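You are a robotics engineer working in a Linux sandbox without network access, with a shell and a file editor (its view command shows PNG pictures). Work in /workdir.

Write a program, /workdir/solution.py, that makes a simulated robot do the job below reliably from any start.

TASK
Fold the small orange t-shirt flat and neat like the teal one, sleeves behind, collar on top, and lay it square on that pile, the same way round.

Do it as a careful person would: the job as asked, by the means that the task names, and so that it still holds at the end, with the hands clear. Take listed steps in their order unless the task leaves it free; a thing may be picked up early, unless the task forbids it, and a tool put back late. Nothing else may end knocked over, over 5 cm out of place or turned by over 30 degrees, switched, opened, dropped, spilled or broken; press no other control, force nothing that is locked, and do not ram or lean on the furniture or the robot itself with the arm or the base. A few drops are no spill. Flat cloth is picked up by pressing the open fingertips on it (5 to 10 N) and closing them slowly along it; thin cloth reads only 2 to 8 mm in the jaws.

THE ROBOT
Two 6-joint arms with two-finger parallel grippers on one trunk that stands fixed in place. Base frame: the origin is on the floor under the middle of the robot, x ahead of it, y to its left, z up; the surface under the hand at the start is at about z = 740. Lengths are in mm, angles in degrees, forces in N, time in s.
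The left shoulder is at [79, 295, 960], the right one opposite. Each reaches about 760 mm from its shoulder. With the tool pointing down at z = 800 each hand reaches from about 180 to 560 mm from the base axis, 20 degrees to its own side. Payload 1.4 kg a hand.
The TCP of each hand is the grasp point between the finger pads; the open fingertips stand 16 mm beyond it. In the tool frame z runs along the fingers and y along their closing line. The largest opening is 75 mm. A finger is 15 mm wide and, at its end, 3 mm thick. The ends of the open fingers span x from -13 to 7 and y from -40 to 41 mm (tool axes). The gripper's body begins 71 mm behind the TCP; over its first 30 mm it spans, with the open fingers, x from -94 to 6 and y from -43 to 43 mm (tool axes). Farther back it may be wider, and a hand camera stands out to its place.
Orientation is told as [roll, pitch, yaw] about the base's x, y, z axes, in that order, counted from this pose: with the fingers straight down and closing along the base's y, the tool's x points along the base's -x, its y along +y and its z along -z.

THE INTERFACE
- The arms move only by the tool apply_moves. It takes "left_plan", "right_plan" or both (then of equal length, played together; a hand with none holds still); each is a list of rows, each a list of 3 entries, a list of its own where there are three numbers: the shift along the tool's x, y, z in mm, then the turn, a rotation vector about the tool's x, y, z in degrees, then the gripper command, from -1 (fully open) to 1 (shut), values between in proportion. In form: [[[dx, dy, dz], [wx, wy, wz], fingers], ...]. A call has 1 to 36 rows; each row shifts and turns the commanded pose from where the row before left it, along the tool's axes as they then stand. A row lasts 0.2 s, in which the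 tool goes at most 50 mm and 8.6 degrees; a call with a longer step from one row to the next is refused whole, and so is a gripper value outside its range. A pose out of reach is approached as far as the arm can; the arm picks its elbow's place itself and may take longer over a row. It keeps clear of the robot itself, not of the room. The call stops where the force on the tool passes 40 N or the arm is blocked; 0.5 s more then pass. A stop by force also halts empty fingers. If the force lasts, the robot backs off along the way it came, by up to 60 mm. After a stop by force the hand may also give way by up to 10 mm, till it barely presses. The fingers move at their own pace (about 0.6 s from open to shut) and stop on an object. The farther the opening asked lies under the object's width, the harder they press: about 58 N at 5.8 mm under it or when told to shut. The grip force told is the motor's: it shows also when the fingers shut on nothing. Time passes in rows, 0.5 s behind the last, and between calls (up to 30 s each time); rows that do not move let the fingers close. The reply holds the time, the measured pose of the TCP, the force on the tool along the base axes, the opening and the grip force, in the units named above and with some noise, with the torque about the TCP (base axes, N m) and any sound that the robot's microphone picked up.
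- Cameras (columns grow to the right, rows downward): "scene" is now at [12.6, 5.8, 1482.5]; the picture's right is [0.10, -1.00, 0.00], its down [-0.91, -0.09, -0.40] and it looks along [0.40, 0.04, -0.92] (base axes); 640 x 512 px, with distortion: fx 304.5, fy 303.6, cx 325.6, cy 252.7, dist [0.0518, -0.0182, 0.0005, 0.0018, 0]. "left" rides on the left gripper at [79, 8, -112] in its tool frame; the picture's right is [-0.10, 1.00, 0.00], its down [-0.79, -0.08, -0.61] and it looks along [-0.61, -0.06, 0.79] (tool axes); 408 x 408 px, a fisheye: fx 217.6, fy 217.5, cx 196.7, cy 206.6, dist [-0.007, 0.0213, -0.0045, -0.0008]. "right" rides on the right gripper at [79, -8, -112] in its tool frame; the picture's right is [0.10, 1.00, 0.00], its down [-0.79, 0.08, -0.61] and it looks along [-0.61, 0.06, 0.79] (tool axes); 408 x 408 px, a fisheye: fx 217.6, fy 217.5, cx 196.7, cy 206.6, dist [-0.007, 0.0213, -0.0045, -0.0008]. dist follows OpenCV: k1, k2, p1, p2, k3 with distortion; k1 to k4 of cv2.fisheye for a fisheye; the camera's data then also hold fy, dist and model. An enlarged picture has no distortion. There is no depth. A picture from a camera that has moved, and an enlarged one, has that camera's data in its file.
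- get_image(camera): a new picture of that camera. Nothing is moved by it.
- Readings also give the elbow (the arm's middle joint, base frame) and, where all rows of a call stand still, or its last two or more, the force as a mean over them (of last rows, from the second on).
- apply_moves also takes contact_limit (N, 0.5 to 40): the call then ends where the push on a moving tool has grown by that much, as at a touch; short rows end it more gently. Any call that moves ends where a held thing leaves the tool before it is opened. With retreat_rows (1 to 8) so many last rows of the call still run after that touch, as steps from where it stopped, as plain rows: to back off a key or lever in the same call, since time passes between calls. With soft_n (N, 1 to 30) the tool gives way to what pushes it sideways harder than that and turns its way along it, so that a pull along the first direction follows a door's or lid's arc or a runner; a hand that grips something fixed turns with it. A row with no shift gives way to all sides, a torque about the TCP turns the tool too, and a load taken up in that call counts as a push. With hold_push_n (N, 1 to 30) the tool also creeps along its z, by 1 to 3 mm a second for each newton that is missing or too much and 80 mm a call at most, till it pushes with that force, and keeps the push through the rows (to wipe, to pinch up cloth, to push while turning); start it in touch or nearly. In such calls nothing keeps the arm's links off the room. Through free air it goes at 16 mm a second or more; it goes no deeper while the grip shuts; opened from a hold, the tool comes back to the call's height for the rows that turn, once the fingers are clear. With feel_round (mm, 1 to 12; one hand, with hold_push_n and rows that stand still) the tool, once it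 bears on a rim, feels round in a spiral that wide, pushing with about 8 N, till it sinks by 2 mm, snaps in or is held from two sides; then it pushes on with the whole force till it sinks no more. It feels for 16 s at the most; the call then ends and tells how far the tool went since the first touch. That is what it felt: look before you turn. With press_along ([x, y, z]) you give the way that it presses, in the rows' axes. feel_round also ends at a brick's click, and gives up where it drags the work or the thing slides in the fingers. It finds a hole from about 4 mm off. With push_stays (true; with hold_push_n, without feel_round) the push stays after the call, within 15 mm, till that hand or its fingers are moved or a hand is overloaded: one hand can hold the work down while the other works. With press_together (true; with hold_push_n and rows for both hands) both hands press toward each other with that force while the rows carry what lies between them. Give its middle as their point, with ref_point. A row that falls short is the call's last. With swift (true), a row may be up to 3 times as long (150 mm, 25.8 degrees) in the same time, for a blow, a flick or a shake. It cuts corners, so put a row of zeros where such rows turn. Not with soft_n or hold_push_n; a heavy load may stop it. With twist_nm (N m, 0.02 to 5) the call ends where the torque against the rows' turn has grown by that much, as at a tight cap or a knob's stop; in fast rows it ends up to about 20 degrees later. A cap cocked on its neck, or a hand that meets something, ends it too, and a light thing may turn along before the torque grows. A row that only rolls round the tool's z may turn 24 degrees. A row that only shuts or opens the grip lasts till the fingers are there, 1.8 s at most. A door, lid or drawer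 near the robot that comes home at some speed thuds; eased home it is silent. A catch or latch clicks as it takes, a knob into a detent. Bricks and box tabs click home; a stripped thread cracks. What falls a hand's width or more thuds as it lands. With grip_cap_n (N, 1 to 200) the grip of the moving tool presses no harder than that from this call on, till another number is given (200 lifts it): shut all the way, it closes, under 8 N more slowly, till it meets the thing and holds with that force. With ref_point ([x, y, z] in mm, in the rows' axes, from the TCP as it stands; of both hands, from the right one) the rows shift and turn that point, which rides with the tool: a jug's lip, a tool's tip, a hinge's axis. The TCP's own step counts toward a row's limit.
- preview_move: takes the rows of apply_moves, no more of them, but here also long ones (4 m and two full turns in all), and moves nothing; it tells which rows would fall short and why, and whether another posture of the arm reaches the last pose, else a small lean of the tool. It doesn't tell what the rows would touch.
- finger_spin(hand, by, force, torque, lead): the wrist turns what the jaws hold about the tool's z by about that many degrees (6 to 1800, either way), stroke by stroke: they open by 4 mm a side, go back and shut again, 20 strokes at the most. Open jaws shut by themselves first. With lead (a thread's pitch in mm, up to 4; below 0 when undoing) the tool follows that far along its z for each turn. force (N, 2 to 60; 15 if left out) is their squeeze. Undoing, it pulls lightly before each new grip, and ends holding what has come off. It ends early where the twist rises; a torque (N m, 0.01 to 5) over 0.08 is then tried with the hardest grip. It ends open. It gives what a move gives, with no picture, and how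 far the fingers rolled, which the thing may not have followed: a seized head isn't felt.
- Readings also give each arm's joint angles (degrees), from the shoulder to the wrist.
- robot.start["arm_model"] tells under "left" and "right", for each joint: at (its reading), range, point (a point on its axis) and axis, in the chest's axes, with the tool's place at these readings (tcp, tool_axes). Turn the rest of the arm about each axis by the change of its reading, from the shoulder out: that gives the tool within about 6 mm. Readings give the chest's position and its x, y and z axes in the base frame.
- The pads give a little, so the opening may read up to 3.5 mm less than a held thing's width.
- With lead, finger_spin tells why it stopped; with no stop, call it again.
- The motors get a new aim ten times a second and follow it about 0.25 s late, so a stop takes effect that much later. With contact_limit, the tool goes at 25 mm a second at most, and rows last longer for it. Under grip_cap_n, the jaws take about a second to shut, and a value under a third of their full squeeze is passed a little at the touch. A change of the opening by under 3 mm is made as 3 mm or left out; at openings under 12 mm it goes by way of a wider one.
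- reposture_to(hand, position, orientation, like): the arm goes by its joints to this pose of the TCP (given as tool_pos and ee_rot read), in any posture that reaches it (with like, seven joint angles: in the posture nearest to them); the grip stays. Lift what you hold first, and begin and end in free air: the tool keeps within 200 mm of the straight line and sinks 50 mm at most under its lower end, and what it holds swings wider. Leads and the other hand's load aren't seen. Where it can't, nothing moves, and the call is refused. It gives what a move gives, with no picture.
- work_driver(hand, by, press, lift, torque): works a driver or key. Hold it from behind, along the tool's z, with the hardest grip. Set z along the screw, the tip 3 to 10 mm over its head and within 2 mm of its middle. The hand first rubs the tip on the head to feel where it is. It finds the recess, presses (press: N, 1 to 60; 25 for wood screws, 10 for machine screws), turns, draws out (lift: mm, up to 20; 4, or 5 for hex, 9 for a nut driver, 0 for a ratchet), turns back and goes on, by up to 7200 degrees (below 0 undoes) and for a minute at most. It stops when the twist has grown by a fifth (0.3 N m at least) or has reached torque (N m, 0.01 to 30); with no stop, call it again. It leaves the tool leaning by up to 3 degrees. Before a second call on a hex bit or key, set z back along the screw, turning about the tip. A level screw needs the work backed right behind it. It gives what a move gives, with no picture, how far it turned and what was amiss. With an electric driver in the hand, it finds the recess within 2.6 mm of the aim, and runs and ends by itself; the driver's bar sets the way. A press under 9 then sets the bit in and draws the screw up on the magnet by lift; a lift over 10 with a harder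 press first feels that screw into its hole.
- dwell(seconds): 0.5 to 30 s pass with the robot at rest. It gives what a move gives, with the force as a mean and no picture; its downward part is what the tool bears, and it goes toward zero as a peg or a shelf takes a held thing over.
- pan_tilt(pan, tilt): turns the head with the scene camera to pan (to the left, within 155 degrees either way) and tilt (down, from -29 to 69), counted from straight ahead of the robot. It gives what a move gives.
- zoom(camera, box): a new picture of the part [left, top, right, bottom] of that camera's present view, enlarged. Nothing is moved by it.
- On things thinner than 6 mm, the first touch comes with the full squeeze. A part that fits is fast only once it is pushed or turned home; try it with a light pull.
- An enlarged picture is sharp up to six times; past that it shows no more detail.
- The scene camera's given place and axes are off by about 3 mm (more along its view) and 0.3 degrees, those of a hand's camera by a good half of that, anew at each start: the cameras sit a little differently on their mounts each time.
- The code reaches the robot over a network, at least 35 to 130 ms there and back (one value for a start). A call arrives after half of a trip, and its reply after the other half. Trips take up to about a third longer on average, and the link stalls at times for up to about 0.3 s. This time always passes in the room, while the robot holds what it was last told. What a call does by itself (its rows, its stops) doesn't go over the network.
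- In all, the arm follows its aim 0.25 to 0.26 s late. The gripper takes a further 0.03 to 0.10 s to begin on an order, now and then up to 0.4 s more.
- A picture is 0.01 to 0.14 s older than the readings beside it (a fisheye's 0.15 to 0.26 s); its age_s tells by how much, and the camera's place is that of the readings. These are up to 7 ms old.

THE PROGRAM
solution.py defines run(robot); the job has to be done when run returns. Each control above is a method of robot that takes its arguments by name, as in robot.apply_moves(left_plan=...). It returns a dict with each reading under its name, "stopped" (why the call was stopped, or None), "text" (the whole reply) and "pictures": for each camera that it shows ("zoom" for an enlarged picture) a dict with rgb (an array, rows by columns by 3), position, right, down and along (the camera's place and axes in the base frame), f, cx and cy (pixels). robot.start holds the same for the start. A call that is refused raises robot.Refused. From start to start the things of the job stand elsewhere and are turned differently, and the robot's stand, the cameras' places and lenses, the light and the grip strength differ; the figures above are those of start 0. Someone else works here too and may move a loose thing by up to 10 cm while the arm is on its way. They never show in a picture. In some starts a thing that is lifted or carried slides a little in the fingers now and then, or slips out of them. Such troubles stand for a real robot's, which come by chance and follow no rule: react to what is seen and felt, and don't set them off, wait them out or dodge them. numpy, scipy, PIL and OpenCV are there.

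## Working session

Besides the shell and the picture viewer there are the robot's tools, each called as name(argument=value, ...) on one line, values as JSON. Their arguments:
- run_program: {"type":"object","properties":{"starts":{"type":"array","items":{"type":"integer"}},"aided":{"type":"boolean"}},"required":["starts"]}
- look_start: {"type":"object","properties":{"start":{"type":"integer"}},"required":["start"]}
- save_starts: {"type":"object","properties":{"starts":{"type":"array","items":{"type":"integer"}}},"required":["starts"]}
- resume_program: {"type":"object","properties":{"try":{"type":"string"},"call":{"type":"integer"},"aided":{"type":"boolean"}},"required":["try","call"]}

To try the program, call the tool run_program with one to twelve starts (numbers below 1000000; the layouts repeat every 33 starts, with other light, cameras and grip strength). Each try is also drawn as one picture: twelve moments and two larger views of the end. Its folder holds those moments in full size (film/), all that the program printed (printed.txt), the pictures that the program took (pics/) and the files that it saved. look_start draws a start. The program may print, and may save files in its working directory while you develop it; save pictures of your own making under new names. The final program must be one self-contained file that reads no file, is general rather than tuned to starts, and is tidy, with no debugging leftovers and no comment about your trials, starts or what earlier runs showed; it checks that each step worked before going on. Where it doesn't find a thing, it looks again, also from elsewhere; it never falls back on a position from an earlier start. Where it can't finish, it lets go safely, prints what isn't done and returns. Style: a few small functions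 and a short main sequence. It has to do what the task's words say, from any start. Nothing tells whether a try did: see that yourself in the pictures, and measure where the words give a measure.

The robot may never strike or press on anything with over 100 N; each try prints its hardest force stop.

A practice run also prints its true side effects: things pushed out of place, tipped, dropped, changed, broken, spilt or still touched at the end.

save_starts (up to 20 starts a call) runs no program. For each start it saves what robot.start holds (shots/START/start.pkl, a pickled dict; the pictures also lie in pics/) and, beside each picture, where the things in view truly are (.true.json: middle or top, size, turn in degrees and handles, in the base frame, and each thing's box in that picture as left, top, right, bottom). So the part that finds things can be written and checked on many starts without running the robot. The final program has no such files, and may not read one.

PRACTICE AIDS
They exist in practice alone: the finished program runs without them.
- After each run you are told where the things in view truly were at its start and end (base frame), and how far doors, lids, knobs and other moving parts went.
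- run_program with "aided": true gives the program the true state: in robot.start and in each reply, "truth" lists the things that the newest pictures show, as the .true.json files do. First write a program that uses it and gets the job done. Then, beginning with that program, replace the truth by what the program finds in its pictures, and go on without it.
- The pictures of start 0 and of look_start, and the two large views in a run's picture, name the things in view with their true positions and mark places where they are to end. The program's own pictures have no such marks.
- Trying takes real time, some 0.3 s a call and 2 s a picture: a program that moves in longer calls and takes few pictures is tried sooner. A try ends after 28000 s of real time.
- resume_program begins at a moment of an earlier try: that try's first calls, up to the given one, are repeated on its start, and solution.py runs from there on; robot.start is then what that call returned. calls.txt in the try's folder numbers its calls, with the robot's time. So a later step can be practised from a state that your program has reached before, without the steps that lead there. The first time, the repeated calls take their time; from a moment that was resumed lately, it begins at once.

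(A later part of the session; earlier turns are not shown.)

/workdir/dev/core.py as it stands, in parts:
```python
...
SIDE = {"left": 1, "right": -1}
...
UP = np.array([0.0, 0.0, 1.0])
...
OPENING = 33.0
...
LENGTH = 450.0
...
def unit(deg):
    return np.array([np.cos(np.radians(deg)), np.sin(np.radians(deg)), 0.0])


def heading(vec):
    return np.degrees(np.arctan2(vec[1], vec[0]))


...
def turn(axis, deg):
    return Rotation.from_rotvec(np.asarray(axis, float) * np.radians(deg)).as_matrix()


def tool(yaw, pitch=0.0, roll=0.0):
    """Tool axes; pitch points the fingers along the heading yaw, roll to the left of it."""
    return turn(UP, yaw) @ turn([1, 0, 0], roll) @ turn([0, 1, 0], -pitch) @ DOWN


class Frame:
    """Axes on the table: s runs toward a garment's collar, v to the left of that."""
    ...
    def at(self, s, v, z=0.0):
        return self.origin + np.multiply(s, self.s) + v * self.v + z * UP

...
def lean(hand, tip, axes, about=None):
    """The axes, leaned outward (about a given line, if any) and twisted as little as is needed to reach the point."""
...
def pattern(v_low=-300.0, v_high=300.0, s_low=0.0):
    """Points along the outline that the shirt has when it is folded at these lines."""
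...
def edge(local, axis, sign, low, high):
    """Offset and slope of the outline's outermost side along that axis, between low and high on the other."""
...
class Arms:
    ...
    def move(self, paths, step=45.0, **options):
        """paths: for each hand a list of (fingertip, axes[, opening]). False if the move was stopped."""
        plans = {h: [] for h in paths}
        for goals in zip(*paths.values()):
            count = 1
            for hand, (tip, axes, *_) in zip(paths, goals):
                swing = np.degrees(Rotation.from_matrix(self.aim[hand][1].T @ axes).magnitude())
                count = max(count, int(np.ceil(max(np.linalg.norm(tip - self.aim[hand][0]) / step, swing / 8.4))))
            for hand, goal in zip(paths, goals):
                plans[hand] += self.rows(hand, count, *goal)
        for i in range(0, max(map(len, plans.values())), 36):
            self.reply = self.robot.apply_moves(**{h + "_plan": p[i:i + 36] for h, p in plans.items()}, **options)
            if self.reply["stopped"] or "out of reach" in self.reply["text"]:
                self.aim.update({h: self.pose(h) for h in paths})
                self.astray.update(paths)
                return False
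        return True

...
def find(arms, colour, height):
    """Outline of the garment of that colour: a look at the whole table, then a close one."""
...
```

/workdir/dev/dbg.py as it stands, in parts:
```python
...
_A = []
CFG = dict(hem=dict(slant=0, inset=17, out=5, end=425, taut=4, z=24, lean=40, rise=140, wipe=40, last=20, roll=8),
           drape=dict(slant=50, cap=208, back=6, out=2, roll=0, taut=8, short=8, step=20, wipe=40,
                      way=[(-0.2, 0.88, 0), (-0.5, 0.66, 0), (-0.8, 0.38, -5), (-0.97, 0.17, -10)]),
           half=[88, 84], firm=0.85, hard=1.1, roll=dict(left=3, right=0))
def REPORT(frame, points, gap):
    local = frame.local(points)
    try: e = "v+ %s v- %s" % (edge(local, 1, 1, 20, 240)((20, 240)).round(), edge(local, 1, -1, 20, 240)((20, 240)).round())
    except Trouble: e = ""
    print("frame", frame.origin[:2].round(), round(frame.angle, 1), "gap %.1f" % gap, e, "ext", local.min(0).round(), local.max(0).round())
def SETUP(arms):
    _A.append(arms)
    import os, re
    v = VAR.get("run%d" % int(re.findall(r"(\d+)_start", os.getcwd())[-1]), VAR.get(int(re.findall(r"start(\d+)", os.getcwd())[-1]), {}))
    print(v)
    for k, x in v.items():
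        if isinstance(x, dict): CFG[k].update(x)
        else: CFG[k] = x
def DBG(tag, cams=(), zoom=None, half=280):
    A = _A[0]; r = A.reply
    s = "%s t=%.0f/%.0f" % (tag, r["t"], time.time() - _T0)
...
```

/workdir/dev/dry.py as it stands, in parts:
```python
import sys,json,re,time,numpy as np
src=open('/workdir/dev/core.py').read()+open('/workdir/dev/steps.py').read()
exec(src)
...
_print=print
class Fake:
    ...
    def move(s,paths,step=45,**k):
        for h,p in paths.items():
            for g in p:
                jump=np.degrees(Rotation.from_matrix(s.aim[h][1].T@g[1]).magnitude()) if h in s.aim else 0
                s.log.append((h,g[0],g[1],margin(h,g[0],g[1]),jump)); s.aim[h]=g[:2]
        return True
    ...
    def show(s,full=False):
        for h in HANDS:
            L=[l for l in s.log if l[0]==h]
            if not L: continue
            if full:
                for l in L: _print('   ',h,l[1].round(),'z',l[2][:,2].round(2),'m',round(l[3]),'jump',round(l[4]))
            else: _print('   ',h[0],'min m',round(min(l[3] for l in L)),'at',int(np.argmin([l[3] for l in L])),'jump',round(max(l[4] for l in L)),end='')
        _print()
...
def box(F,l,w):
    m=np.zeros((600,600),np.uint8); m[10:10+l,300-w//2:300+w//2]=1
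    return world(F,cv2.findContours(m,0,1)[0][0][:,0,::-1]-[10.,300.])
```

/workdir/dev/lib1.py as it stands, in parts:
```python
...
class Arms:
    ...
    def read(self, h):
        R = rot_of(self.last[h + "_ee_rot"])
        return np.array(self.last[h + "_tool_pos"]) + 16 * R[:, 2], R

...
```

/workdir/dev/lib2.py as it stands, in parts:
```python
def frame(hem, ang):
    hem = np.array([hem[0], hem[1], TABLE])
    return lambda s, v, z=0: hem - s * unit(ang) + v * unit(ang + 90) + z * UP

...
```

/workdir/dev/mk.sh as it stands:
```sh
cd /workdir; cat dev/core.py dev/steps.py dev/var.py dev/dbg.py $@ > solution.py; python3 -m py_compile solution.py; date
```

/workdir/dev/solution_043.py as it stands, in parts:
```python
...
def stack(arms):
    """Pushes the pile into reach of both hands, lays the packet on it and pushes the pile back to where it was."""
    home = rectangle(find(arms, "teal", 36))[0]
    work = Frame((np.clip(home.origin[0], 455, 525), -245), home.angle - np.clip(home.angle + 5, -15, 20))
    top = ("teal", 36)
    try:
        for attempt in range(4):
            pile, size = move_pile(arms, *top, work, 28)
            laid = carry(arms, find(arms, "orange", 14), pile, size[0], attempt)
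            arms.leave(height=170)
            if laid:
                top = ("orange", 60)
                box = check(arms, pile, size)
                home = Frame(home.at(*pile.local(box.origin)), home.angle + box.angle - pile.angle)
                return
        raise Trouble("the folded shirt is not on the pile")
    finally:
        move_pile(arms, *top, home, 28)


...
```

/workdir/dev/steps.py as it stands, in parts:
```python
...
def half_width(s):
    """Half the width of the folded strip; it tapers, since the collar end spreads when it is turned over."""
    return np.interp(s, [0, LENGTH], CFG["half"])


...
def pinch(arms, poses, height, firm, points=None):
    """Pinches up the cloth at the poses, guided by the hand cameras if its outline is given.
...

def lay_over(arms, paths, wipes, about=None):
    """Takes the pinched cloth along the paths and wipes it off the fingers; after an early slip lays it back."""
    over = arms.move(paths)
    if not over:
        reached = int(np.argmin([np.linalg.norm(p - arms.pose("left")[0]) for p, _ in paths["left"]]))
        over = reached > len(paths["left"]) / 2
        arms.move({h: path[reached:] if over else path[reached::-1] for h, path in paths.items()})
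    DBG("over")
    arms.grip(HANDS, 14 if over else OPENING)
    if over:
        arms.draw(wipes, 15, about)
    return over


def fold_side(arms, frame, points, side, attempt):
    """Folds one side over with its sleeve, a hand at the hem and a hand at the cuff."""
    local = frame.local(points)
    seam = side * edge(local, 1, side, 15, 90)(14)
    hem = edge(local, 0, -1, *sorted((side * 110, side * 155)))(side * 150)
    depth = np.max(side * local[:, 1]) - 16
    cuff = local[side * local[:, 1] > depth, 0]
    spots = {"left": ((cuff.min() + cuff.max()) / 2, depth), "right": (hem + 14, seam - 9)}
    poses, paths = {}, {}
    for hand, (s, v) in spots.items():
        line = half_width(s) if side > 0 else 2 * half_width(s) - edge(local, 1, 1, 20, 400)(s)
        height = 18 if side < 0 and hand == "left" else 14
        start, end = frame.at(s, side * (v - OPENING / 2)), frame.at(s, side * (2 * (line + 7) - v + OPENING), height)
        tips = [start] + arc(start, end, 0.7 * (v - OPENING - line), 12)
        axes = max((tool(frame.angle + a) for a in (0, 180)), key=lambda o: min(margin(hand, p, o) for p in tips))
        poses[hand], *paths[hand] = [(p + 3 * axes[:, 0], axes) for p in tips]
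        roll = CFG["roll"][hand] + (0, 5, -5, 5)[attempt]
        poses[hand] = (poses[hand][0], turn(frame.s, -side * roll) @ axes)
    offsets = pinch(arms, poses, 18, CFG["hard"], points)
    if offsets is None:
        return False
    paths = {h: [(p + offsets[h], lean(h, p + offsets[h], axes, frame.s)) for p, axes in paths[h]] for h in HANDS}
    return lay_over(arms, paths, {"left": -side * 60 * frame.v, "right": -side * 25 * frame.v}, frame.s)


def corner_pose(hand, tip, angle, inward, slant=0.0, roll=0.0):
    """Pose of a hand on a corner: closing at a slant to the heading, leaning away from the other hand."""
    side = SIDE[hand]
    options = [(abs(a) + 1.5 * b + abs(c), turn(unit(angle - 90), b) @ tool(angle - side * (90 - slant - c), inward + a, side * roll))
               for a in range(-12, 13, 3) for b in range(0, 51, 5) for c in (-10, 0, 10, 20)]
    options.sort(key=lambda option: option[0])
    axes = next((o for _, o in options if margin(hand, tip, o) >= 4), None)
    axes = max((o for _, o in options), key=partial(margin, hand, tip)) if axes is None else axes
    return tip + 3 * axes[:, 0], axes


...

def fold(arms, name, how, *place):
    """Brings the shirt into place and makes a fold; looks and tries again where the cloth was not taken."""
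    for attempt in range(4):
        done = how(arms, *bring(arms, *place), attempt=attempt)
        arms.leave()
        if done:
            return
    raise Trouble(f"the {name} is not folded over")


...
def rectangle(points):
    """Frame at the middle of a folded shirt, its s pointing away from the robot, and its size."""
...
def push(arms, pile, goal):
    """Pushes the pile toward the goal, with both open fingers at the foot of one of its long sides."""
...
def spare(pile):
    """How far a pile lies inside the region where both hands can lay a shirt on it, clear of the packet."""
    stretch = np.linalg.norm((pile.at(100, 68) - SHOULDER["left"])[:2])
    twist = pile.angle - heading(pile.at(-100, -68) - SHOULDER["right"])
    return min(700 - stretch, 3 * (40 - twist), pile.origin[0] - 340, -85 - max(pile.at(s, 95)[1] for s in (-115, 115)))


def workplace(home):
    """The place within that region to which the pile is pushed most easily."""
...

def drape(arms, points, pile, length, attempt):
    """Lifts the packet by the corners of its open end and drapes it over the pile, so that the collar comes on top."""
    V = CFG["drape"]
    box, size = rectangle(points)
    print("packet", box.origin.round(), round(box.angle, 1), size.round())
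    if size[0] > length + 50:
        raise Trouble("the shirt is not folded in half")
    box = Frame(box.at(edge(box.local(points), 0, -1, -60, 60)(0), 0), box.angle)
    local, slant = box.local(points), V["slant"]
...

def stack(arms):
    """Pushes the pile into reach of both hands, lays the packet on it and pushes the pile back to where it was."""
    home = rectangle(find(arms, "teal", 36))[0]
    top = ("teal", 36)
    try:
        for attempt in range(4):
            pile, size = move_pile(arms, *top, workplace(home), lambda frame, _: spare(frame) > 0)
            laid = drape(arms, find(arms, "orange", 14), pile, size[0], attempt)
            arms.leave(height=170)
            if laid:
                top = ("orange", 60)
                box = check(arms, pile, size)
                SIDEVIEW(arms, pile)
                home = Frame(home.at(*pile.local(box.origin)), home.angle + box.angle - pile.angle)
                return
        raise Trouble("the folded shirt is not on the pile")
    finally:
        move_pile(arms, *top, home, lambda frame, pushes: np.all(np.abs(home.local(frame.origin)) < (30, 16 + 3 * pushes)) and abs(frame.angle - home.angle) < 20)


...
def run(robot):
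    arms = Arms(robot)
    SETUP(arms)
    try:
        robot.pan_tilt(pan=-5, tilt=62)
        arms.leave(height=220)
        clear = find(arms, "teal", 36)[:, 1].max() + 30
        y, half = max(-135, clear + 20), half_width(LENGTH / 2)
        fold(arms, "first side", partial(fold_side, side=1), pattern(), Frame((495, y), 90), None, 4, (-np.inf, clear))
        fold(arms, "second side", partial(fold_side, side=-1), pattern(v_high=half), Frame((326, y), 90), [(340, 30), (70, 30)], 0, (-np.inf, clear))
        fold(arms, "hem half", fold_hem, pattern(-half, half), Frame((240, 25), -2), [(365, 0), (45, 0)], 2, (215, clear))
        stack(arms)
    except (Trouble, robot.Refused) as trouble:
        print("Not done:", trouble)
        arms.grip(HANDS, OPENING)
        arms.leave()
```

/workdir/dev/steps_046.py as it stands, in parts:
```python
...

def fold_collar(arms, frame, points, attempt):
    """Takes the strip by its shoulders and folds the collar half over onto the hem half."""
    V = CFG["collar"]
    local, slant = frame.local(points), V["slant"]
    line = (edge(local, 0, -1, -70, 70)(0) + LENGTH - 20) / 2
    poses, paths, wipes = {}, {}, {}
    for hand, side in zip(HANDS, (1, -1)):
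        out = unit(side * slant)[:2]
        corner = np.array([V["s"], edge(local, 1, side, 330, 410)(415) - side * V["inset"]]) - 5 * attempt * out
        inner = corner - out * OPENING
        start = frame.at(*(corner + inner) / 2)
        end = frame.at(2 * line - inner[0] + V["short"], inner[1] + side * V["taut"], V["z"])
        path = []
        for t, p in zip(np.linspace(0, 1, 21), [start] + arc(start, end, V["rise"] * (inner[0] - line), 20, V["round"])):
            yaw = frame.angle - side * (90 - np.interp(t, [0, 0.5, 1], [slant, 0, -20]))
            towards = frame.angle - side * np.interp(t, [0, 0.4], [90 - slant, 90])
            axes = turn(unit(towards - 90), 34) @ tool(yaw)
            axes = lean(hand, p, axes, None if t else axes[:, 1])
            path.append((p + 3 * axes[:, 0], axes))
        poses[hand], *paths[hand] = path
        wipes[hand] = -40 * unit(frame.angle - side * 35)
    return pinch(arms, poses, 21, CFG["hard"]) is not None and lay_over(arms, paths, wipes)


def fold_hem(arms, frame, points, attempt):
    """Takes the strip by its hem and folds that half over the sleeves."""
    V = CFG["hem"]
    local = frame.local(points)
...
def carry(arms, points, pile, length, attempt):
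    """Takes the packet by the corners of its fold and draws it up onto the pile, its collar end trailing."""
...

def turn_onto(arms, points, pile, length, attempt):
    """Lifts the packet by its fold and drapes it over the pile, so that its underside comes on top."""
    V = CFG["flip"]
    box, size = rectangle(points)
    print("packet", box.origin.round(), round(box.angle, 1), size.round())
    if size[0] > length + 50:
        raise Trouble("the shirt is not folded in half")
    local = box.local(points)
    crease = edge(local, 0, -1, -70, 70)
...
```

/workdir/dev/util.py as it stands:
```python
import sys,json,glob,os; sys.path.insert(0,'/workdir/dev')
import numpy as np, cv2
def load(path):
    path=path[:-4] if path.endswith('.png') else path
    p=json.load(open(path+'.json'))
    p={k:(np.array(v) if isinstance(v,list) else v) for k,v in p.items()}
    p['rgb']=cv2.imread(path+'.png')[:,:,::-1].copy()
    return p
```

View /workdir/dev/a.png

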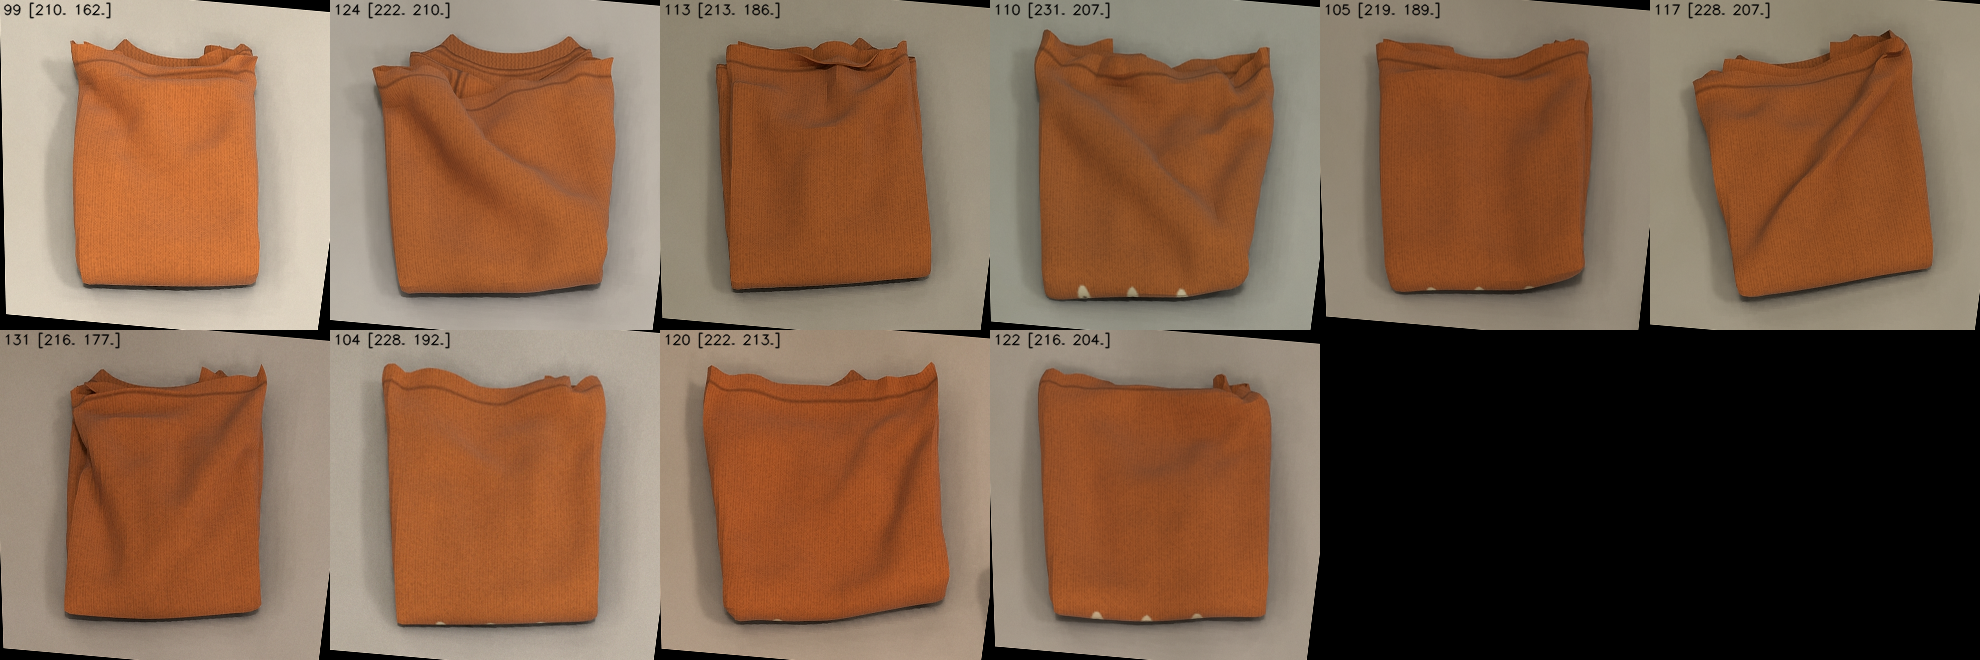

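```bash
cd /workdir/dev && cp steps.py steps_047.py && python3 - <<'E'
s=open('steps.py').read(); o=open('steps_046.py').read()
def part(t,a,b): return t[t.index(a):t.index(b)]
collar='''def fold_collar(arms, frame, points, attempt):
    """Takes the strip by its shoulders and folds the collar half over onto the hem half."""
    V = CFG["collar"]
    local, slant = frame.local(points), V["slant"]
    line = (edge(local, 0, -1, -70, 70)(0) + LENGTH - 20) / 2
    poses, paths, wipes = {}, {}, {}
    for hand, side in SIDE.items():
        out = unit(side * slant)[:2]
        corner = np.array([V["s"], edge(local, 1, side, 330, 410)(415) - side * V["inset"]]) - 5 * attempt * out
        inner = corner - out * OPENING
        start = frame.at(*(corner + inner) / 2)
        end = frame.at(2 * line - inner[0] + V["short"], inner[1] + side * V["taut"], V["z"])
        path = []
        for t in [0] + V["ts"]:
            p = start + (end - start) * (1 - np.cos(np.pi * t)) / 2 + UP * V["rise"] * (inner[0] - line) * np.sin(np.pi * t)
            p = p + frame.v * V["skew"] * np.interp(t, [0, 0.6, 1], [0, 1, 0])
            yaw = frame.angle - side * (90 - np.interp(t, [0, 0.5, 1], [slant, 0, -20]))
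            towards = frame.angle - side * np.interp(t, [0, 0.4], [90 - slant, 90])
            axes = turn(unit(towards - 90), 34) @ tool(yaw, 0, side * V["roll"] * (t == 0))
            axes = lean(hand, p, axes, None if t else axes[:, 1])
            path.append((p + 3 * axes[:, 0], axes))
        poses[hand], *paths[hand] = path
        wipes[hand] = -40 * unit(frame.angle - side * 35)
    return pinch(arms, poses, 21, CFG["hard"]) is not None and lay_over(arms, paths, wipes, swift=V["swift"])


'''
s=s.replace(part(s,"def corner_pose(","def fold(arms"),collar)
s=s.replace(part(s,"def drape(","def stack("),part(o,"def corner_pose(","def turn_onto("))
s=s.replace("laid = drape(arms","laid = carry(arms")
s=s.replace('''def lay_over(arms, paths, wipes, about=None):''','''def lay_over(arms, paths, wipes, about=None, **options):''').replace("    over = arms.move(paths)\n","    over = arms.move(paths, **options)\n")
s=s.replace("(0, 5, -5, 5)[attempt]","(0, -3, 3, -6)[attempt]")
s=s.replace(part(s,"        y, half = max(","    except (Trouble"),'''        y, half = max(-175, clear + 20), half_width(LENGTH / 2)
        if CFG["stage"] < 1:
            fold(arms, "first side", partial(fold_side, side=1), pattern(), Frame((495, y), 90), None, 4, (-np.inf, clear))
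            fold(arms, "second side", partial(fold_side, side=-1), pattern(v_high=half), Frame((330, y), 90), [(340, 30), (70, 30)], 0, (-np.inf, clear))
        if CFG["stage"] < 2:
            fold(arms, "collar half", fold_collar, pattern(-half, half), Frame((220, 10), -2), [(380, 0), (50, 0)], 2, (215, clear))
        if CFG["stop"]:
            points = find(arms, "orange", 14)
            print("packet", rectangle(points)[1].round())
        else:
            stack(arms)
''')
s=s.replace('pile.origin[0] - 340, -85 - max','pile.origin[0] - 365, -105 - max').replace("heading(pile.at(-100, -68)","heading(pile.at(-125, -72)").replace("pile.at(100, 68)","pile.at(95, 72)")
open('steps.py','w').write(s)
c=open('core.py').read()
c=c.replace('''        plans = {h: [] for h in paths}
''','''        plans, pace = {h: [] for h in paths}, 3 if options.get("swift") else 1
''').replace("/ step, swing / 8.4))))","/ step, swing / 8.4) / pace)))")
open('core.py','w').write(c)
d=open('dbg.py').read()
d=d.replace(part(d,"CFG = dict(","def REPORT"),'''CFG = dict(half=[88, 80], stage=0, stop=0, firm=0.85, hard=1.1, roll=dict(left=-3, right=0),
           collar=dict(slant=50, s=427, inset=-1, short=16, taut=8, z=26, rise=0.8, skew=0, roll=0, swift=False, ts=list(np.arange(1, 21) / 20)),
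           two=dict(out=3, inset=15, taut=3, z=58, h=105, short=14, step=20))
''')
open('dbg.py','w').write(d)
E
python3 - <<'E'
exec(open('/workdir/dev/dry.py').read())
P=json.load(open('/workdir/dev/piles_all.json'))
pk=box(Frame((225,5),-2),220,180)
print=lambda *a,**k:None
for i,p in enumerate(sorted(P,key=lambda p:p[1])):
    home=Frame(p[1:3],p[3]); w=home if spare(home)>0 else workplace(home)
    along,aside=Frame(home.origin,(home.angle+w.angle)/2).local(w.origin)
    a=Fake(); carry(a,pk,w,219,0); 
    if w is not home: push(a,home,w); push(a,w,home)
    _print(p[0],np.round(p[1:]),w.origin[:2].round(),round(w.angle),round(spare(w)),round(along),round(aside),end=''); a.show()
E
grep -n "frame\|lifted\|^over" /workdir/runs/043_start49/log.txt | cut -c1-120; grep -n "zoom" /workdir/runs/043_start49/calls.txt | head -12 | tr '\n' ';'
```

```text
32 [ 307. -510.   -3.] [ 390. -250.] -16 22 39 270    l min m 4 at 11 jump 17    r min m 14 at 12 jump 180
13 [ 311. -457.    5.] [ 390. -250.] -16 22 59 214    l min m 4 at 11 jump 17    r min m 13 at 21 jump 180
28 [ 328. -395.  -13.] [ 390. -250.] -16 22 24 156    l min m 4 at 11 jump 17    r min m 14 at 21 jump 180
11 [ 333. -455.   19.] [ 390. -310.] 4 23 85 131    l min m 5 at 9 jump 12    r min m 5 at 4 jump 180
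27 [ 335. -469.   22.] [ 390. -310.] 4 23 89 143    l min m 5 at 9 jump 12    r min m 5 at 4 jump 180
18 [ 355. -295.  -12.] [ 390. -260.] -12 25 27 42    l min m 4 at 9 jump 18    r min m 7 at 21 jump 180
19 [ 355. -374.   25.] [ 390. -280.] 12 25 63 78    l min m 19 at 10 jump 17    r min m 4 at 4 jump 180
22 [ 359. -361.  -18.] [ 390. -250.] -16 22 -3 115    l min m 4 at 11 jump 17    r min m 19 at 21 jump 180
23 [ 359. -329.    2.] [ 390. -310.] 4 23 32 17    l min m 5 at 9 jump 12    r min m 5 at 4 jump 180
1 [ 364. -412.    7.] [ 390. -310.] 4 23 36 99    l min m 5 at 9 jump 12    r min m 5 at 4 jump 180
9 [ 367. -294.   -6.] [ 367. -294.] -6 2 0 0    l min m 5 at 10 jump 13    r min m 10 at 4 jump 8
17 [ 371. -511.  -11.] [ 390. -300.] 0 22 -1 212    l min m 5 at 8 jump 10    r min m 5 at 4 jump 180
3 [ 383. -424.   25.] [ 390. -310.] 8 22 39 107    l min m 6 at 8 jump 14    r min m 4 at 6 jump 180
4 [ 392. -375.    1.] [ 390. -310.] 4 23 1 65    l min m 5 at 9 jump 12    r min m 5 at 4 jump 180
8 [ 410. -393.   19.] [ 390. -310.] 8 22 0 85    l min m 6 at 8 jump 14    r min m 4 at 6 jump 180
31 [ 410. -361.  -20.] [ 430. -250.] -4 25 -4 113    l min m 4 at 9 jump 10    r min m 13 at 21 jump 180
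7 [ 415. -405.   10.] [ 400. -310.] 8 25 0 96    l min m 6 at 7 jump 14    r min m 4 at 6 jump 180
5 [ 420. -565.   20.] [ 390. -270.] -8 25 1 297    l min m 5 at 7 jump 12    r min m -2 at 28 jump 180
24 [ 428 -560   -5] [ 420. -290.] 8 27 -1 270    l min m 5 at 7 jump 14    r min m 3 at 4 jump 180
2 [ 430. -476.   31.] [ 390. -310.] 4 23 12 170    l min m 5 at 9 jump 12    r min m 0 at 28 jump 180
12 [ 430. -481.   29.] [ 390. -310.] 4 23 10 175    l min m 5 at 9 jump 12    r min m 2 at 28 jump 180
29 [ 431. -339.    9.] [ 420. -290.] 12 27 -2 50    l min m 5 at 10 jump 17    r min m 4 at 6 jump 180
16 [ 436. -288.   11.] [ 436. -288.] 11 24 0 0    l min m 5 at 7 jump 16    r min m 4 at 5 jump 12
30 [ 436. -395.   31.] [ 390. -280.] 12 25 -1 124    l min m 19 at 10 jump 17    r min m 4 at 4 jump 180
6 [ 442. -287.  -29.] [ 450. -230.] -4 22 -9 57    l min m 4 at 7 jump 10    r min m 4 at 29 jump 166
14 [ 444. -491.  -23.] [ 460. -270.] 12 23 -5 222    l min m 5 at 10 jump 17    r min m 4 at 9 jump 180
21 [ 444. -333.   32.] [ 410. -250.] 16 22 3 90    l min m 29 at 10 jump 21    r min m 4 at 5 jump 180
0 [ 449. -390.   24.] [ 420. -290.] 8 27 0 104    l min m 5 at 7 jump 14    r min m 3 at 4 jump 180
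26 [ 454 -433    2] [ 440. -270.] 8 28 0 164    l min m 5 at 10 jump 14    r min m 4 at 11 jump 180
20 [ 469. -318.    1.] [ 460. -250.] 12 28 -1 69    l min m 6 at 8 jump 17    r min m 4 at 4 jump 180
10 [ 470. -477.   13.] [ 430. -290.] 12 29 1 191    l min m 6 at 10 jump 17    r min m 4 at 5 jump 180
15 [ 552. -340.   11.] [ 490. -260.] 20 25 -38 94    l min m 6 at 10 jump 24    r min m 4 at 4 jump 179
25 [ 558. -482.   20.] [ 480. -260.] 20 24 3 235    l min m 5 at 10 jump 24    r min m 4 at 10 jump 180
2:frame [677.  89.] 178.1 gap 0.9 v+ [166. 166.] v- [-166. -165.] ext [  -2. -259.] [451. 259.]
5:frame [ 493. -116.] 91.4 gap 1.9 v+ [166. 166.] v- [-165. -164.] ext [  -0. -259.] [449. 257.]
9:lifted [-8.6 -7.9] t=47/381 | l [245 203 757] e[-1  3 -1] F[ 0 -1 -1] w1.7 | r [ 346 -122  752] e[-4 -3 -6] F[ 0  1 -1
10:over t=50/423 | l [498 206 759] e[0 1 5] F[-1  0  1] w1.7 | r [ 429 -114  757] e[-1  0  3] F[-2  0  0] w3.6
11:frame [ 466. -127.] 91.3 gap 3.3 v+ [83. 85.] v- [-165. -161.] ext [  -2. -255.] [447.  85.]
14:frame [ 330. -128.] 90.4 gap 3.0 v+ [84. 83.] v- [-166. -161.] ext [  -4. -253.] [449.  85.]
18:lifted [ -5.1 -10.6] t=98/727 | l [544 197 748] e[ -5   0 -10] F[ 2  0 -1] w1.9 | r [ 473 -119  748] e[ -4  -3 -10] F
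19:over t=101/755 | l [327 194 762] e[ 4 -1  4] F[1 0 1] w1.9 | r [ 403 -116  752] e[ 1 -2 -2] F[0 0 0] w3.6
20:frame [ 338. -135.] 88.2 gap 2.7 v+ [85. 85.] v- [-85. -84.] ext [  0. -85.] [445.  86.]
23:frame [223.  -1.] 0.5 gap 3.3 v+ [85. 82.] v- [-84. -81.] ext [  1. -84.] [447.  85.]
27:lifted [ -5.1 -10.6] t=146/1001 | l [632  65 758] e[ 4 -1  0] F[ 5 -2 -1] w3.0 | r [629 -70 751] e[ 4  1 -7] F[ 4  1 
28:over t=150/1094 | l [269  54 771] e[ 3 -5  7] F[ 1 -1  1] w2.9 | r [275 -66 769] e[8 4 4] F[-1  0  1] w2.3
38:lifted [ -5.1 -10.6] t=189/1303 | l [414  72 752] e[-2 -3 -6] F[2 0 0] w1.9 | r [418 -70 752] e[ 3  1 -6] F[2 1 0] w5
5:5 6.4 s zoom;7:7 6.6 s zoom;20:20 27.0 s zoom;48:48 58.4 s zoom;60:60 75.3 s zoom;92:92 109.2 s zoom;104:104 129.1 s zoom;120:120 150.2 s zoom;126:126 159.2 s zoom;128:128 159.4 s zoom;139:139 173.5 s zoom;141:141 173.7 s zoom;
```

```bash
cd /workdir/dev && python3 - <<'E'
d=open('dbg.py').read()
d=d.replace("        else: CFG[k] = x\n","        else: CFG[k] = x\n    if 'drift' in CFG: arms.drifts = [np.array(CFG['drift'])]\n")
open('dbg.py','w').write(d)
E
cat > var.py <<'E'
_R = dict(stage=1, stop=1)
_49 = dict(_R, drift=(-5, -10.6))
_F = [.1, .28, .52, .76, .94, 1]
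VAR = {"run48": dict(_49, collar=dict(swift=True, ts=_F)),
       "run49": dict(_49, collar=dict(swift=True, ts=_F, rise=0.95)),
       "run50": dict(_49, collar=dict(skew=50)),
       }
E
cd /workdir && bash dev/mk.sh; sed -n 100,106p runs/043_start49/calls.txt
```

```text
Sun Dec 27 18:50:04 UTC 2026
100 123.1 s apply_moves
101 124.3 s apply_moves
102 128.9 s apply_moves
103 128.9 s get_image
104 129.1 s zoom
105 134.1 s apply_moves
106 134.1 s get_image
```

resume_program(try="043_start49", call=102)

```text
start 49: the program ran to its end; ended at 161 s after 30 calls; force stops 0; side effects: none; picture: runs/048_start49/film.png
truly, at the start (base frame, mm): small orange t-shirt middle [443.0, 90.0, 742.0], its own corners (two of the hem, then the upper outer ends) [[679.0, 249.0, 742.0], [669.0, -83.0, 742.0], [321.0, -159.0, 743.0], [336.0, 346.0, 743.0]], the middle of its top edge [240.0, 96.0, 742.0], 100% lying open; folded teal t-shirt middle [436.0, -288.0, 771.0], turned 101.0 degrees; folded yellow t-shirt middle [422.0, -289.0, 750.0], turned 98.0 degrees
truly, at the end (base frame, mm): small orange t-shirt middle [336.0, -6.0, 753.0], its own corners (two of the hem, then the upper outer ends) [[243.0, -9.0, 754.0], [243.0, 19.0, 756.0], [311.0, -65.0, 766.0], [383.0, -97.0, 741.0]], the middle of its top edge [230.0, 17.0, 755.0], 25% lying open
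```

```bash
cd /workdir; ls -d runs/048*; cat runs/048*/log.txt | cut -c1-200
```

```text
runs/048_start49
{'stage': 1, 'stop': 1, 'drift': (-5, -10.6), 'collar': {'swift': True, 'ts': [0.1, 0.28, 0.52, 0.76, 0.94, 1]}}
frame [223.  -1.] 0.3 gap 2.7 v+ [85. 82.] v- [-84. -81.] ext [  2. -85.] [447.  84.]
pressed {'left': [-7.0, 3.0], 'right': [-7.0, -1.0]} t=142/458 | l [643  63 756] e[ 8 -4 24] F[0 0 3] w33.1 | r [645 -70 747] e[10 -1 23] F[-3 -1  4] w33.1
pressed {'left': [-0.0, 1.0], 'right': [-1.0, -2.0]} t=146/482 | l [637  64 756] e[ 8 -5 24] F[-3  0  3] w33.1 | r [638 -69 747] e[11  0 23] F[-4 -2  5] w33.1
blind t=146/482 | l [637  64 756] e[ 8 -5 24] F[-3  0  3] w33.1 | r [638 -69 747] e[11  0 23] F[-4 -2  5] w33.1
shut t=150/501 | l [639  62 756] e[11 -8 23] F[-1  0  3] w3.0 | r [638 -66 747] e[11  3 23] F[-1  0  4] w2.5
lifted [ -5.  -10.6] t=150/505 | l [632  65 758] e[ 3 -5  0] F[ 6 -1  1] w3.0 | r [627 -70 751] e[ 0  0 -7] F[ 4  1 -1] w2.5
over t=152/518 | l [268  48 775] e[  1 -12  10] F[0 0 2] w2.9 | r [272 -65 772] e[5 4 8] F[-1  0  1] w2.1
packet [227. 189.]
```

```bash
cd /workdir/dev; ls ../runs/048_start49/pics ../runs/048_start49/film | tr '\n' ' '; cat show.py | head -30; cat tops.py | head -30
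```

```text
../runs/048_start49/film: 00_0s.png 01_19s.png 02_32s.png 03_50s.png 04_64s.png 05_80s.png 06_91s.png 07_109s.png 08_122s.png 09_132s.png 10_146s.png 11_161s.png  ../runs/048_start49/pics: 128_scene.json 128_scene.png 129_zoom.json 129_zoom.png 130_scene.json 130_scene.png 131_zoom.json 131_zoom.png 133_scene.json 133_scene.png 145_left.json 145_left.png 146_right.json 146_right.png 155_scene.json 155_scene.png 156_zoom.json 156_zoom.png # usage: show.py out size cols run[,run] [expr]: pictures of runs in order
import cv2,glob,numpy as np,os,sys
out,size,cols,runs=sys.argv[1:5]; size=int(size); cols=int(cols); expr=sys.argv[5] if len(sys.argv)>5 else 'A'
rows=[]
for r in runs.split(','):
    d=sorted(glob.glob(f'/workdir/runs/{r}*'))[0]
    fs=sorted(glob.glob(d+'/pics/*.png'))
    Z=[f for f in fs if 'zoom' in f]; L=[f for f in fs if 'left' in f]; R=[f for f in fs if 'right' in f]; S=[f for f in fs if 'scene' in f]
    A=[f for f in fs if 'scene' not in f]
    t=[]
    for f in eval(expr):
        im=cv2.imread(f)
        if 'right' in f: im=im[30:330,50:350]
        if 'left' in f: im=im[20:310,55:345][::-1,::-1]
        h,w=im.shape[:2]; m=max(h,w); c=np.zeros((m,m,3),np.uint8); c[:h,:w]=im
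        im=cv2.resize(c,(size,size),interpolation=cv2.INTER_AREA); cv2.putText(im,f'{r} '+os.path.basename(f)[:-4],(3,14),0,0.45,(255,255,255),1); t.append(im)
    rows+=[t[i:i+cols] for i in range(0,len(t),cols)]
cv2.imwrite(f'/workdir/dev/{out}.png',np.vstack([np.hstack(r+[np.zeros((size,size,3),np.uint8)]*(cols-len(r))) for r in rows]))
# usage: tops.py out run starts first last [size]: top views of the zoom pictures
from util import *
from core import *
out,run=sys.argv[1],sys.argv[2]
starts=sys.argv[3].split(','); sel=sys.argv[4]; size=int(sys.argv[5]) if len(sys.argv)>5 else 300
rows=[]
for s in starts:
    fs=sorted(glob.glob(f'/workdir/runs/{run}_start{s}/pics/*_zoom.png'))
    fs=eval('fs['+sel+']')
    row=[]
    for f in fs:
        p=load(f)
        d=p['along']; d=d+p['right']*(p['rgb'].shape[1]/2-p['cx'])/p['f']+p['down']*(p['rgb'].shape[0]/2-p['cy'])/p['f']; c=p['position']+d*(745-p['position'][2])/d[2]
        o=outline(p,'orange',c,330,5,2.0)
        half=250
        if o is not None:
            c=(o.max(0)+o.min(0))/2; half=max(np.ptp(o,axis=0).max()/2+20,150)
        im=top_view(p,c,half,8,2*half/size)[::-1,::-1,::-1][:size,:size].clip(0,255).astype(np.uint8).copy()
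        cv2.putText(im,s+' '+os.path.basename(f)[:3],(3,14),0,0.45,(255,255,255),1,cv2.LINE_AA)
        row.append(im)
    rows.append(row)
cols=int(sys.argv[6]) if len(sys.argv)>6 else None
if cols:
    t=sum(rows,[]); rows=[t[i:i+cols] for i in range(0,len(t),cols)]
n=max(map(len,rows))
cv2.imwrite(f'/workdir/dev/{out}.png',np.vstack([np.hstack(r+[np.zeros((size,size,3),np.uint8)]*(n-len(r))) for r in rows]))
```

View /workdir/runs/048_start49/film.png

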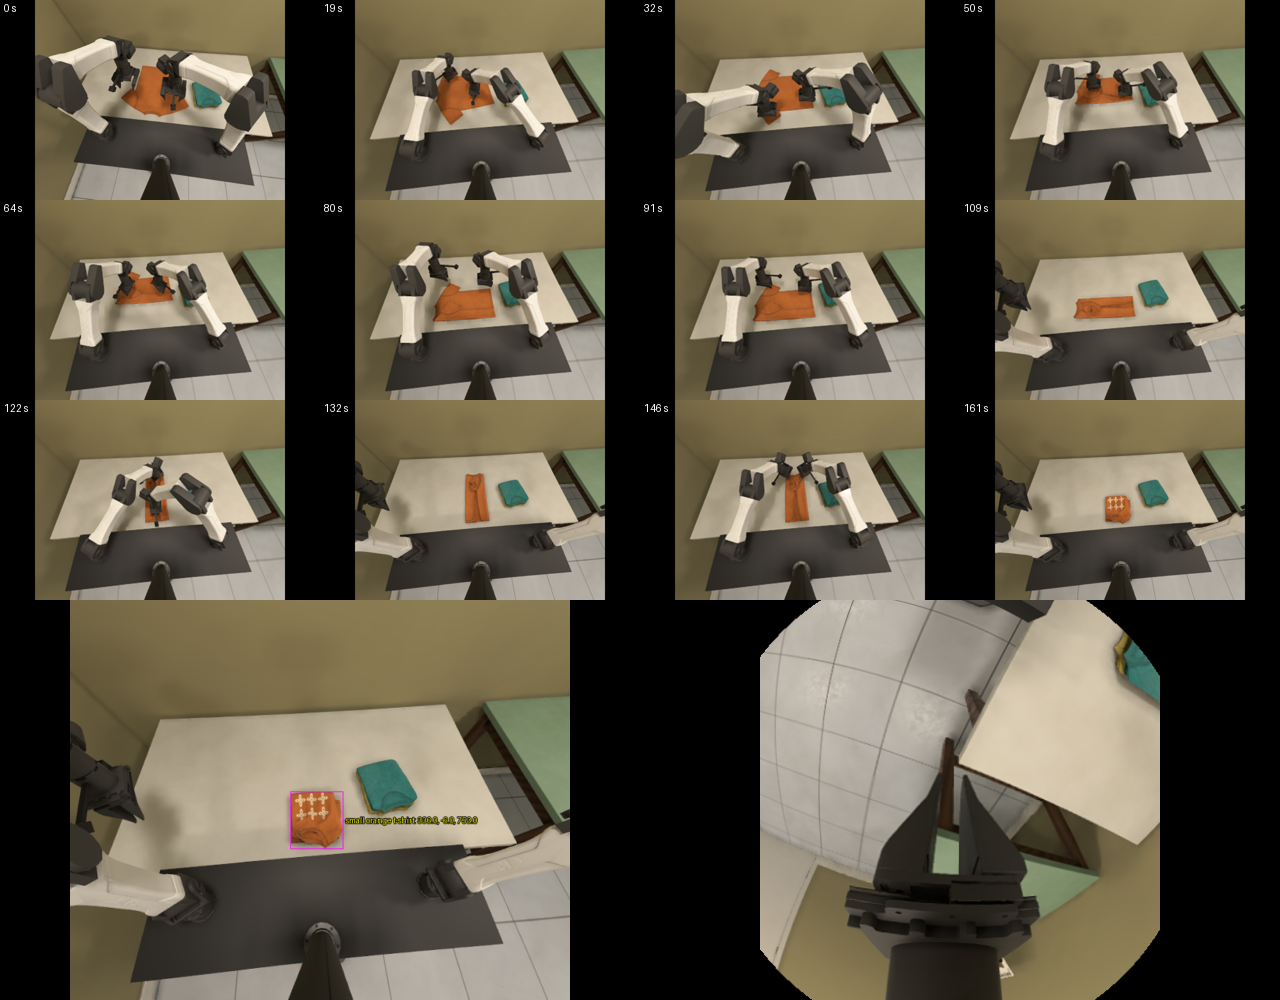

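```bash
cd /workdir/dev; python3 tops.py a 048 49 "0:1" 640; python3 tops.py b 048 49 "-1:" 640; python3 - <<'E'
import cv2,numpy as np
l=cv2.imread('/workdir/runs/048_start49/pics/145_left.png'); r=cv2.imread('/workdir/runs/048_start49/pics/146_right.png')
cv2.imwrite('a.png',np.hstack([cv2.imread('a.png'),cv2.imread('b.png'),np.vstack([cv2.resize(l,(320,320)),cv2.resize(r,(320,320))])]))
E
```

```text
(no output)
```

View /workdir/dev/a.png

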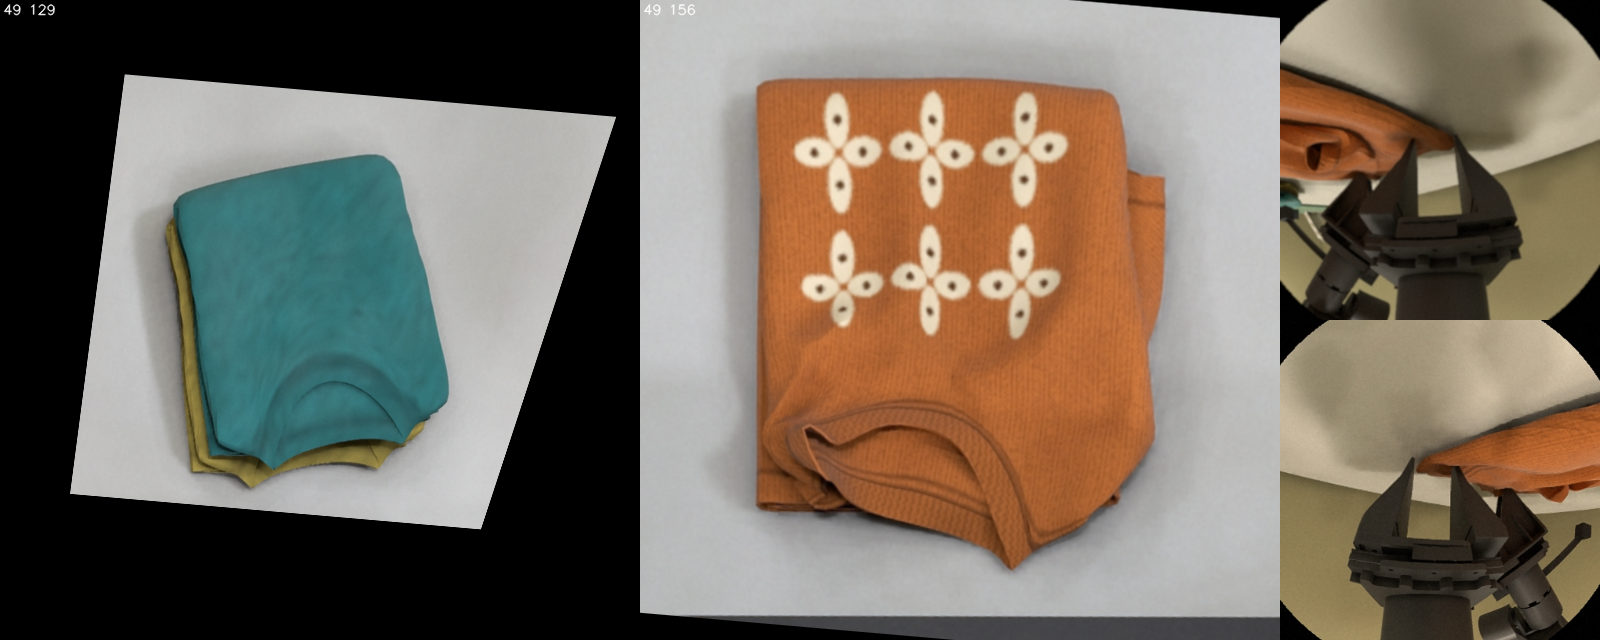

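```bash
cd /workdir/dev && python3 - <<'E'
s=open('steps.py').read()
s=s.replace('''UP * V["rise"] * (inner[0] - line) * np.sin(np.pi * t)
            p = p + frame.v * V["skew"] * np.interp(t, [0, 0.6, 1], [0, 1, 0])''','''UP * V["rise"][side < 0] * (inner[0] - line) * np.sin(np.pi * t)
            p = p + frame.v * V["skew"][side < 0] * np.interp(t, V["knots"], [0, 1, 1, 0])''')
s=s.replace('''    over = arms.move(paths, **options)
''','''    done = 0
    for i in CFG["peek"] if len(paths["left"]) > 12 else []:
        arms.move({h: p[done:i] for h, p in paths.items()}); done = i
        DBG("peek", zoom=(430, 10), half=210)
    over = arms.move({h: p[done:] for h, p in paths.items()}, **options)
''')
open('steps.py','w').write(s)
d=open('dbg.py').read()
d=d.replace("rise=0.8, skew=0,","rise=(0.8, 0.8), skew=(0, 0), knots=[0, 0.45, 0.7, 1],").replace("stage=0,","stage=0, peek=[],")
open('dbg.py','w').write(d)
E
cat > var.py <<'E'
_R = dict(stage=1, stop=1)
_49 = dict(_R, drift=(-5, -10.6), peek=[6, 9, 12, 15])
VAR = {"run49": dict(_49, collar=dict(skew=(50, 50))),
       "run50": dict(_49, collar=dict(skew=(25, 65), rise=(0.4, 0.85))),
       }
E
cd /workdir && bash dev/mk.sh
```

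```text
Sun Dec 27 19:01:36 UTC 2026
```

resume_program(try="043_start49", call=102)

```text
start 49: the program ran to its end; ended at 167 s after 38 calls; force stops 0; side effects: none; picture: runs/049_start49/film.png
truly, at the start (base frame, mm): small orange t-shirt middle [443.0, 90.0, 742.0], its own corners (two of the hem, then the upper outer ends) [[679.0, 249.0, 742.0], [669.0, -83.0, 742.0], [321.0, -159.0, 743.0], [336.0, 346.0, 743.0]], the middle of its top edge [240.0, 96.0, 742.0], 100% lying open; folded teal t-shirt middle [436.0, -288.0, 771.0], turned 101.0 degrees; folded yellow t-shirt middle [422.0, -289.0, 750.0], turned 98.0 degrees
truly, at the end (base frame, mm): small orange t-shirt middle [334.0, 15.0, 754.0], its own corners (two of the hem, then the upper outer ends) [[252.0, -15.0, 756.0], [243.0, 15.0, 754.0], [346.0, 9.0, 755.0], [312.0, 27.0, 754.0]], the middle of its top edge [221.0, 27.0, 746.0], 27% lying open
```

resume_program(try="043_start49", call=102)

```text
start 49: the program ran to its end; ended at 167 s after 38 calls; force stops 0; side effects: none; picture: runs/050_start49/film.png
truly, at the start (base frame, mm): small orange t-shirt middle [443.0, 90.0, 742.0], its own corners (two of the hem, then the upper outer ends) [[679.0, 249.0, 742.0], [669.0, -83.0, 742.0], [321.0, -159.0, 743.0], [336.0, 346.0, 743.0]], the middle of its top edge [240.0, 96.0, 742.0], 100% lying open; folded teal t-shirt middle [436.0, -288.0, 771.0], turned 101.0 degrees; folded yellow t-shirt middle [422.0, -289.0, 750.0], turned 98.0 degrees
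truly, at the end (base frame, mm): small orange t-shirt middle [336.0, 1.0, 755.0], its own corners (two of the hem, then the upper outer ends) [[246.0, -13.0, 754.0], [240.0, 12.0, 756.0], [317.0, -59.0, 762.0], [315.0, -43.0, 749.0]], the middle of its top edge [237.0, 22.0, 762.0], 24% lying open
```

```bash
cd /workdir/dev; tail -qn 3 ../runs/049*/log.txt ../runs/050*/log.txt| cut -c1-200; python3 show.py a 330 6 049,050 "Z[1:]"
```

```text
peek t=156/100 | l [320  96 871] e[ 0 -7  4] F[ 2 -2 -1] w2.9 | r [325 -26 870] e[4 2 3] F[2 2 0] w3.0
over t=158/110 | l [268  48 772] e[  2 -11   8] F[0 0 2] w2.9 | r [270 -62 772] e[3 7 7] F[0 1 1] w3.0
packet [237. 194.]
peek t=156/104 | l [321  76 817] e[ 1 -5  3] F[ 2 -2 -1] w2.9 | r [323 -16 875] e[ 2 -1  1] F[3 2 0] w3.0
over t=158/115 | l [268  49 772] e[  2 -10   7] F[ 1 -1  1] w2.9 | r [271 -62 772] e[4 7 8] F[0 0 1] w2.9
packet [206. 186.]
```

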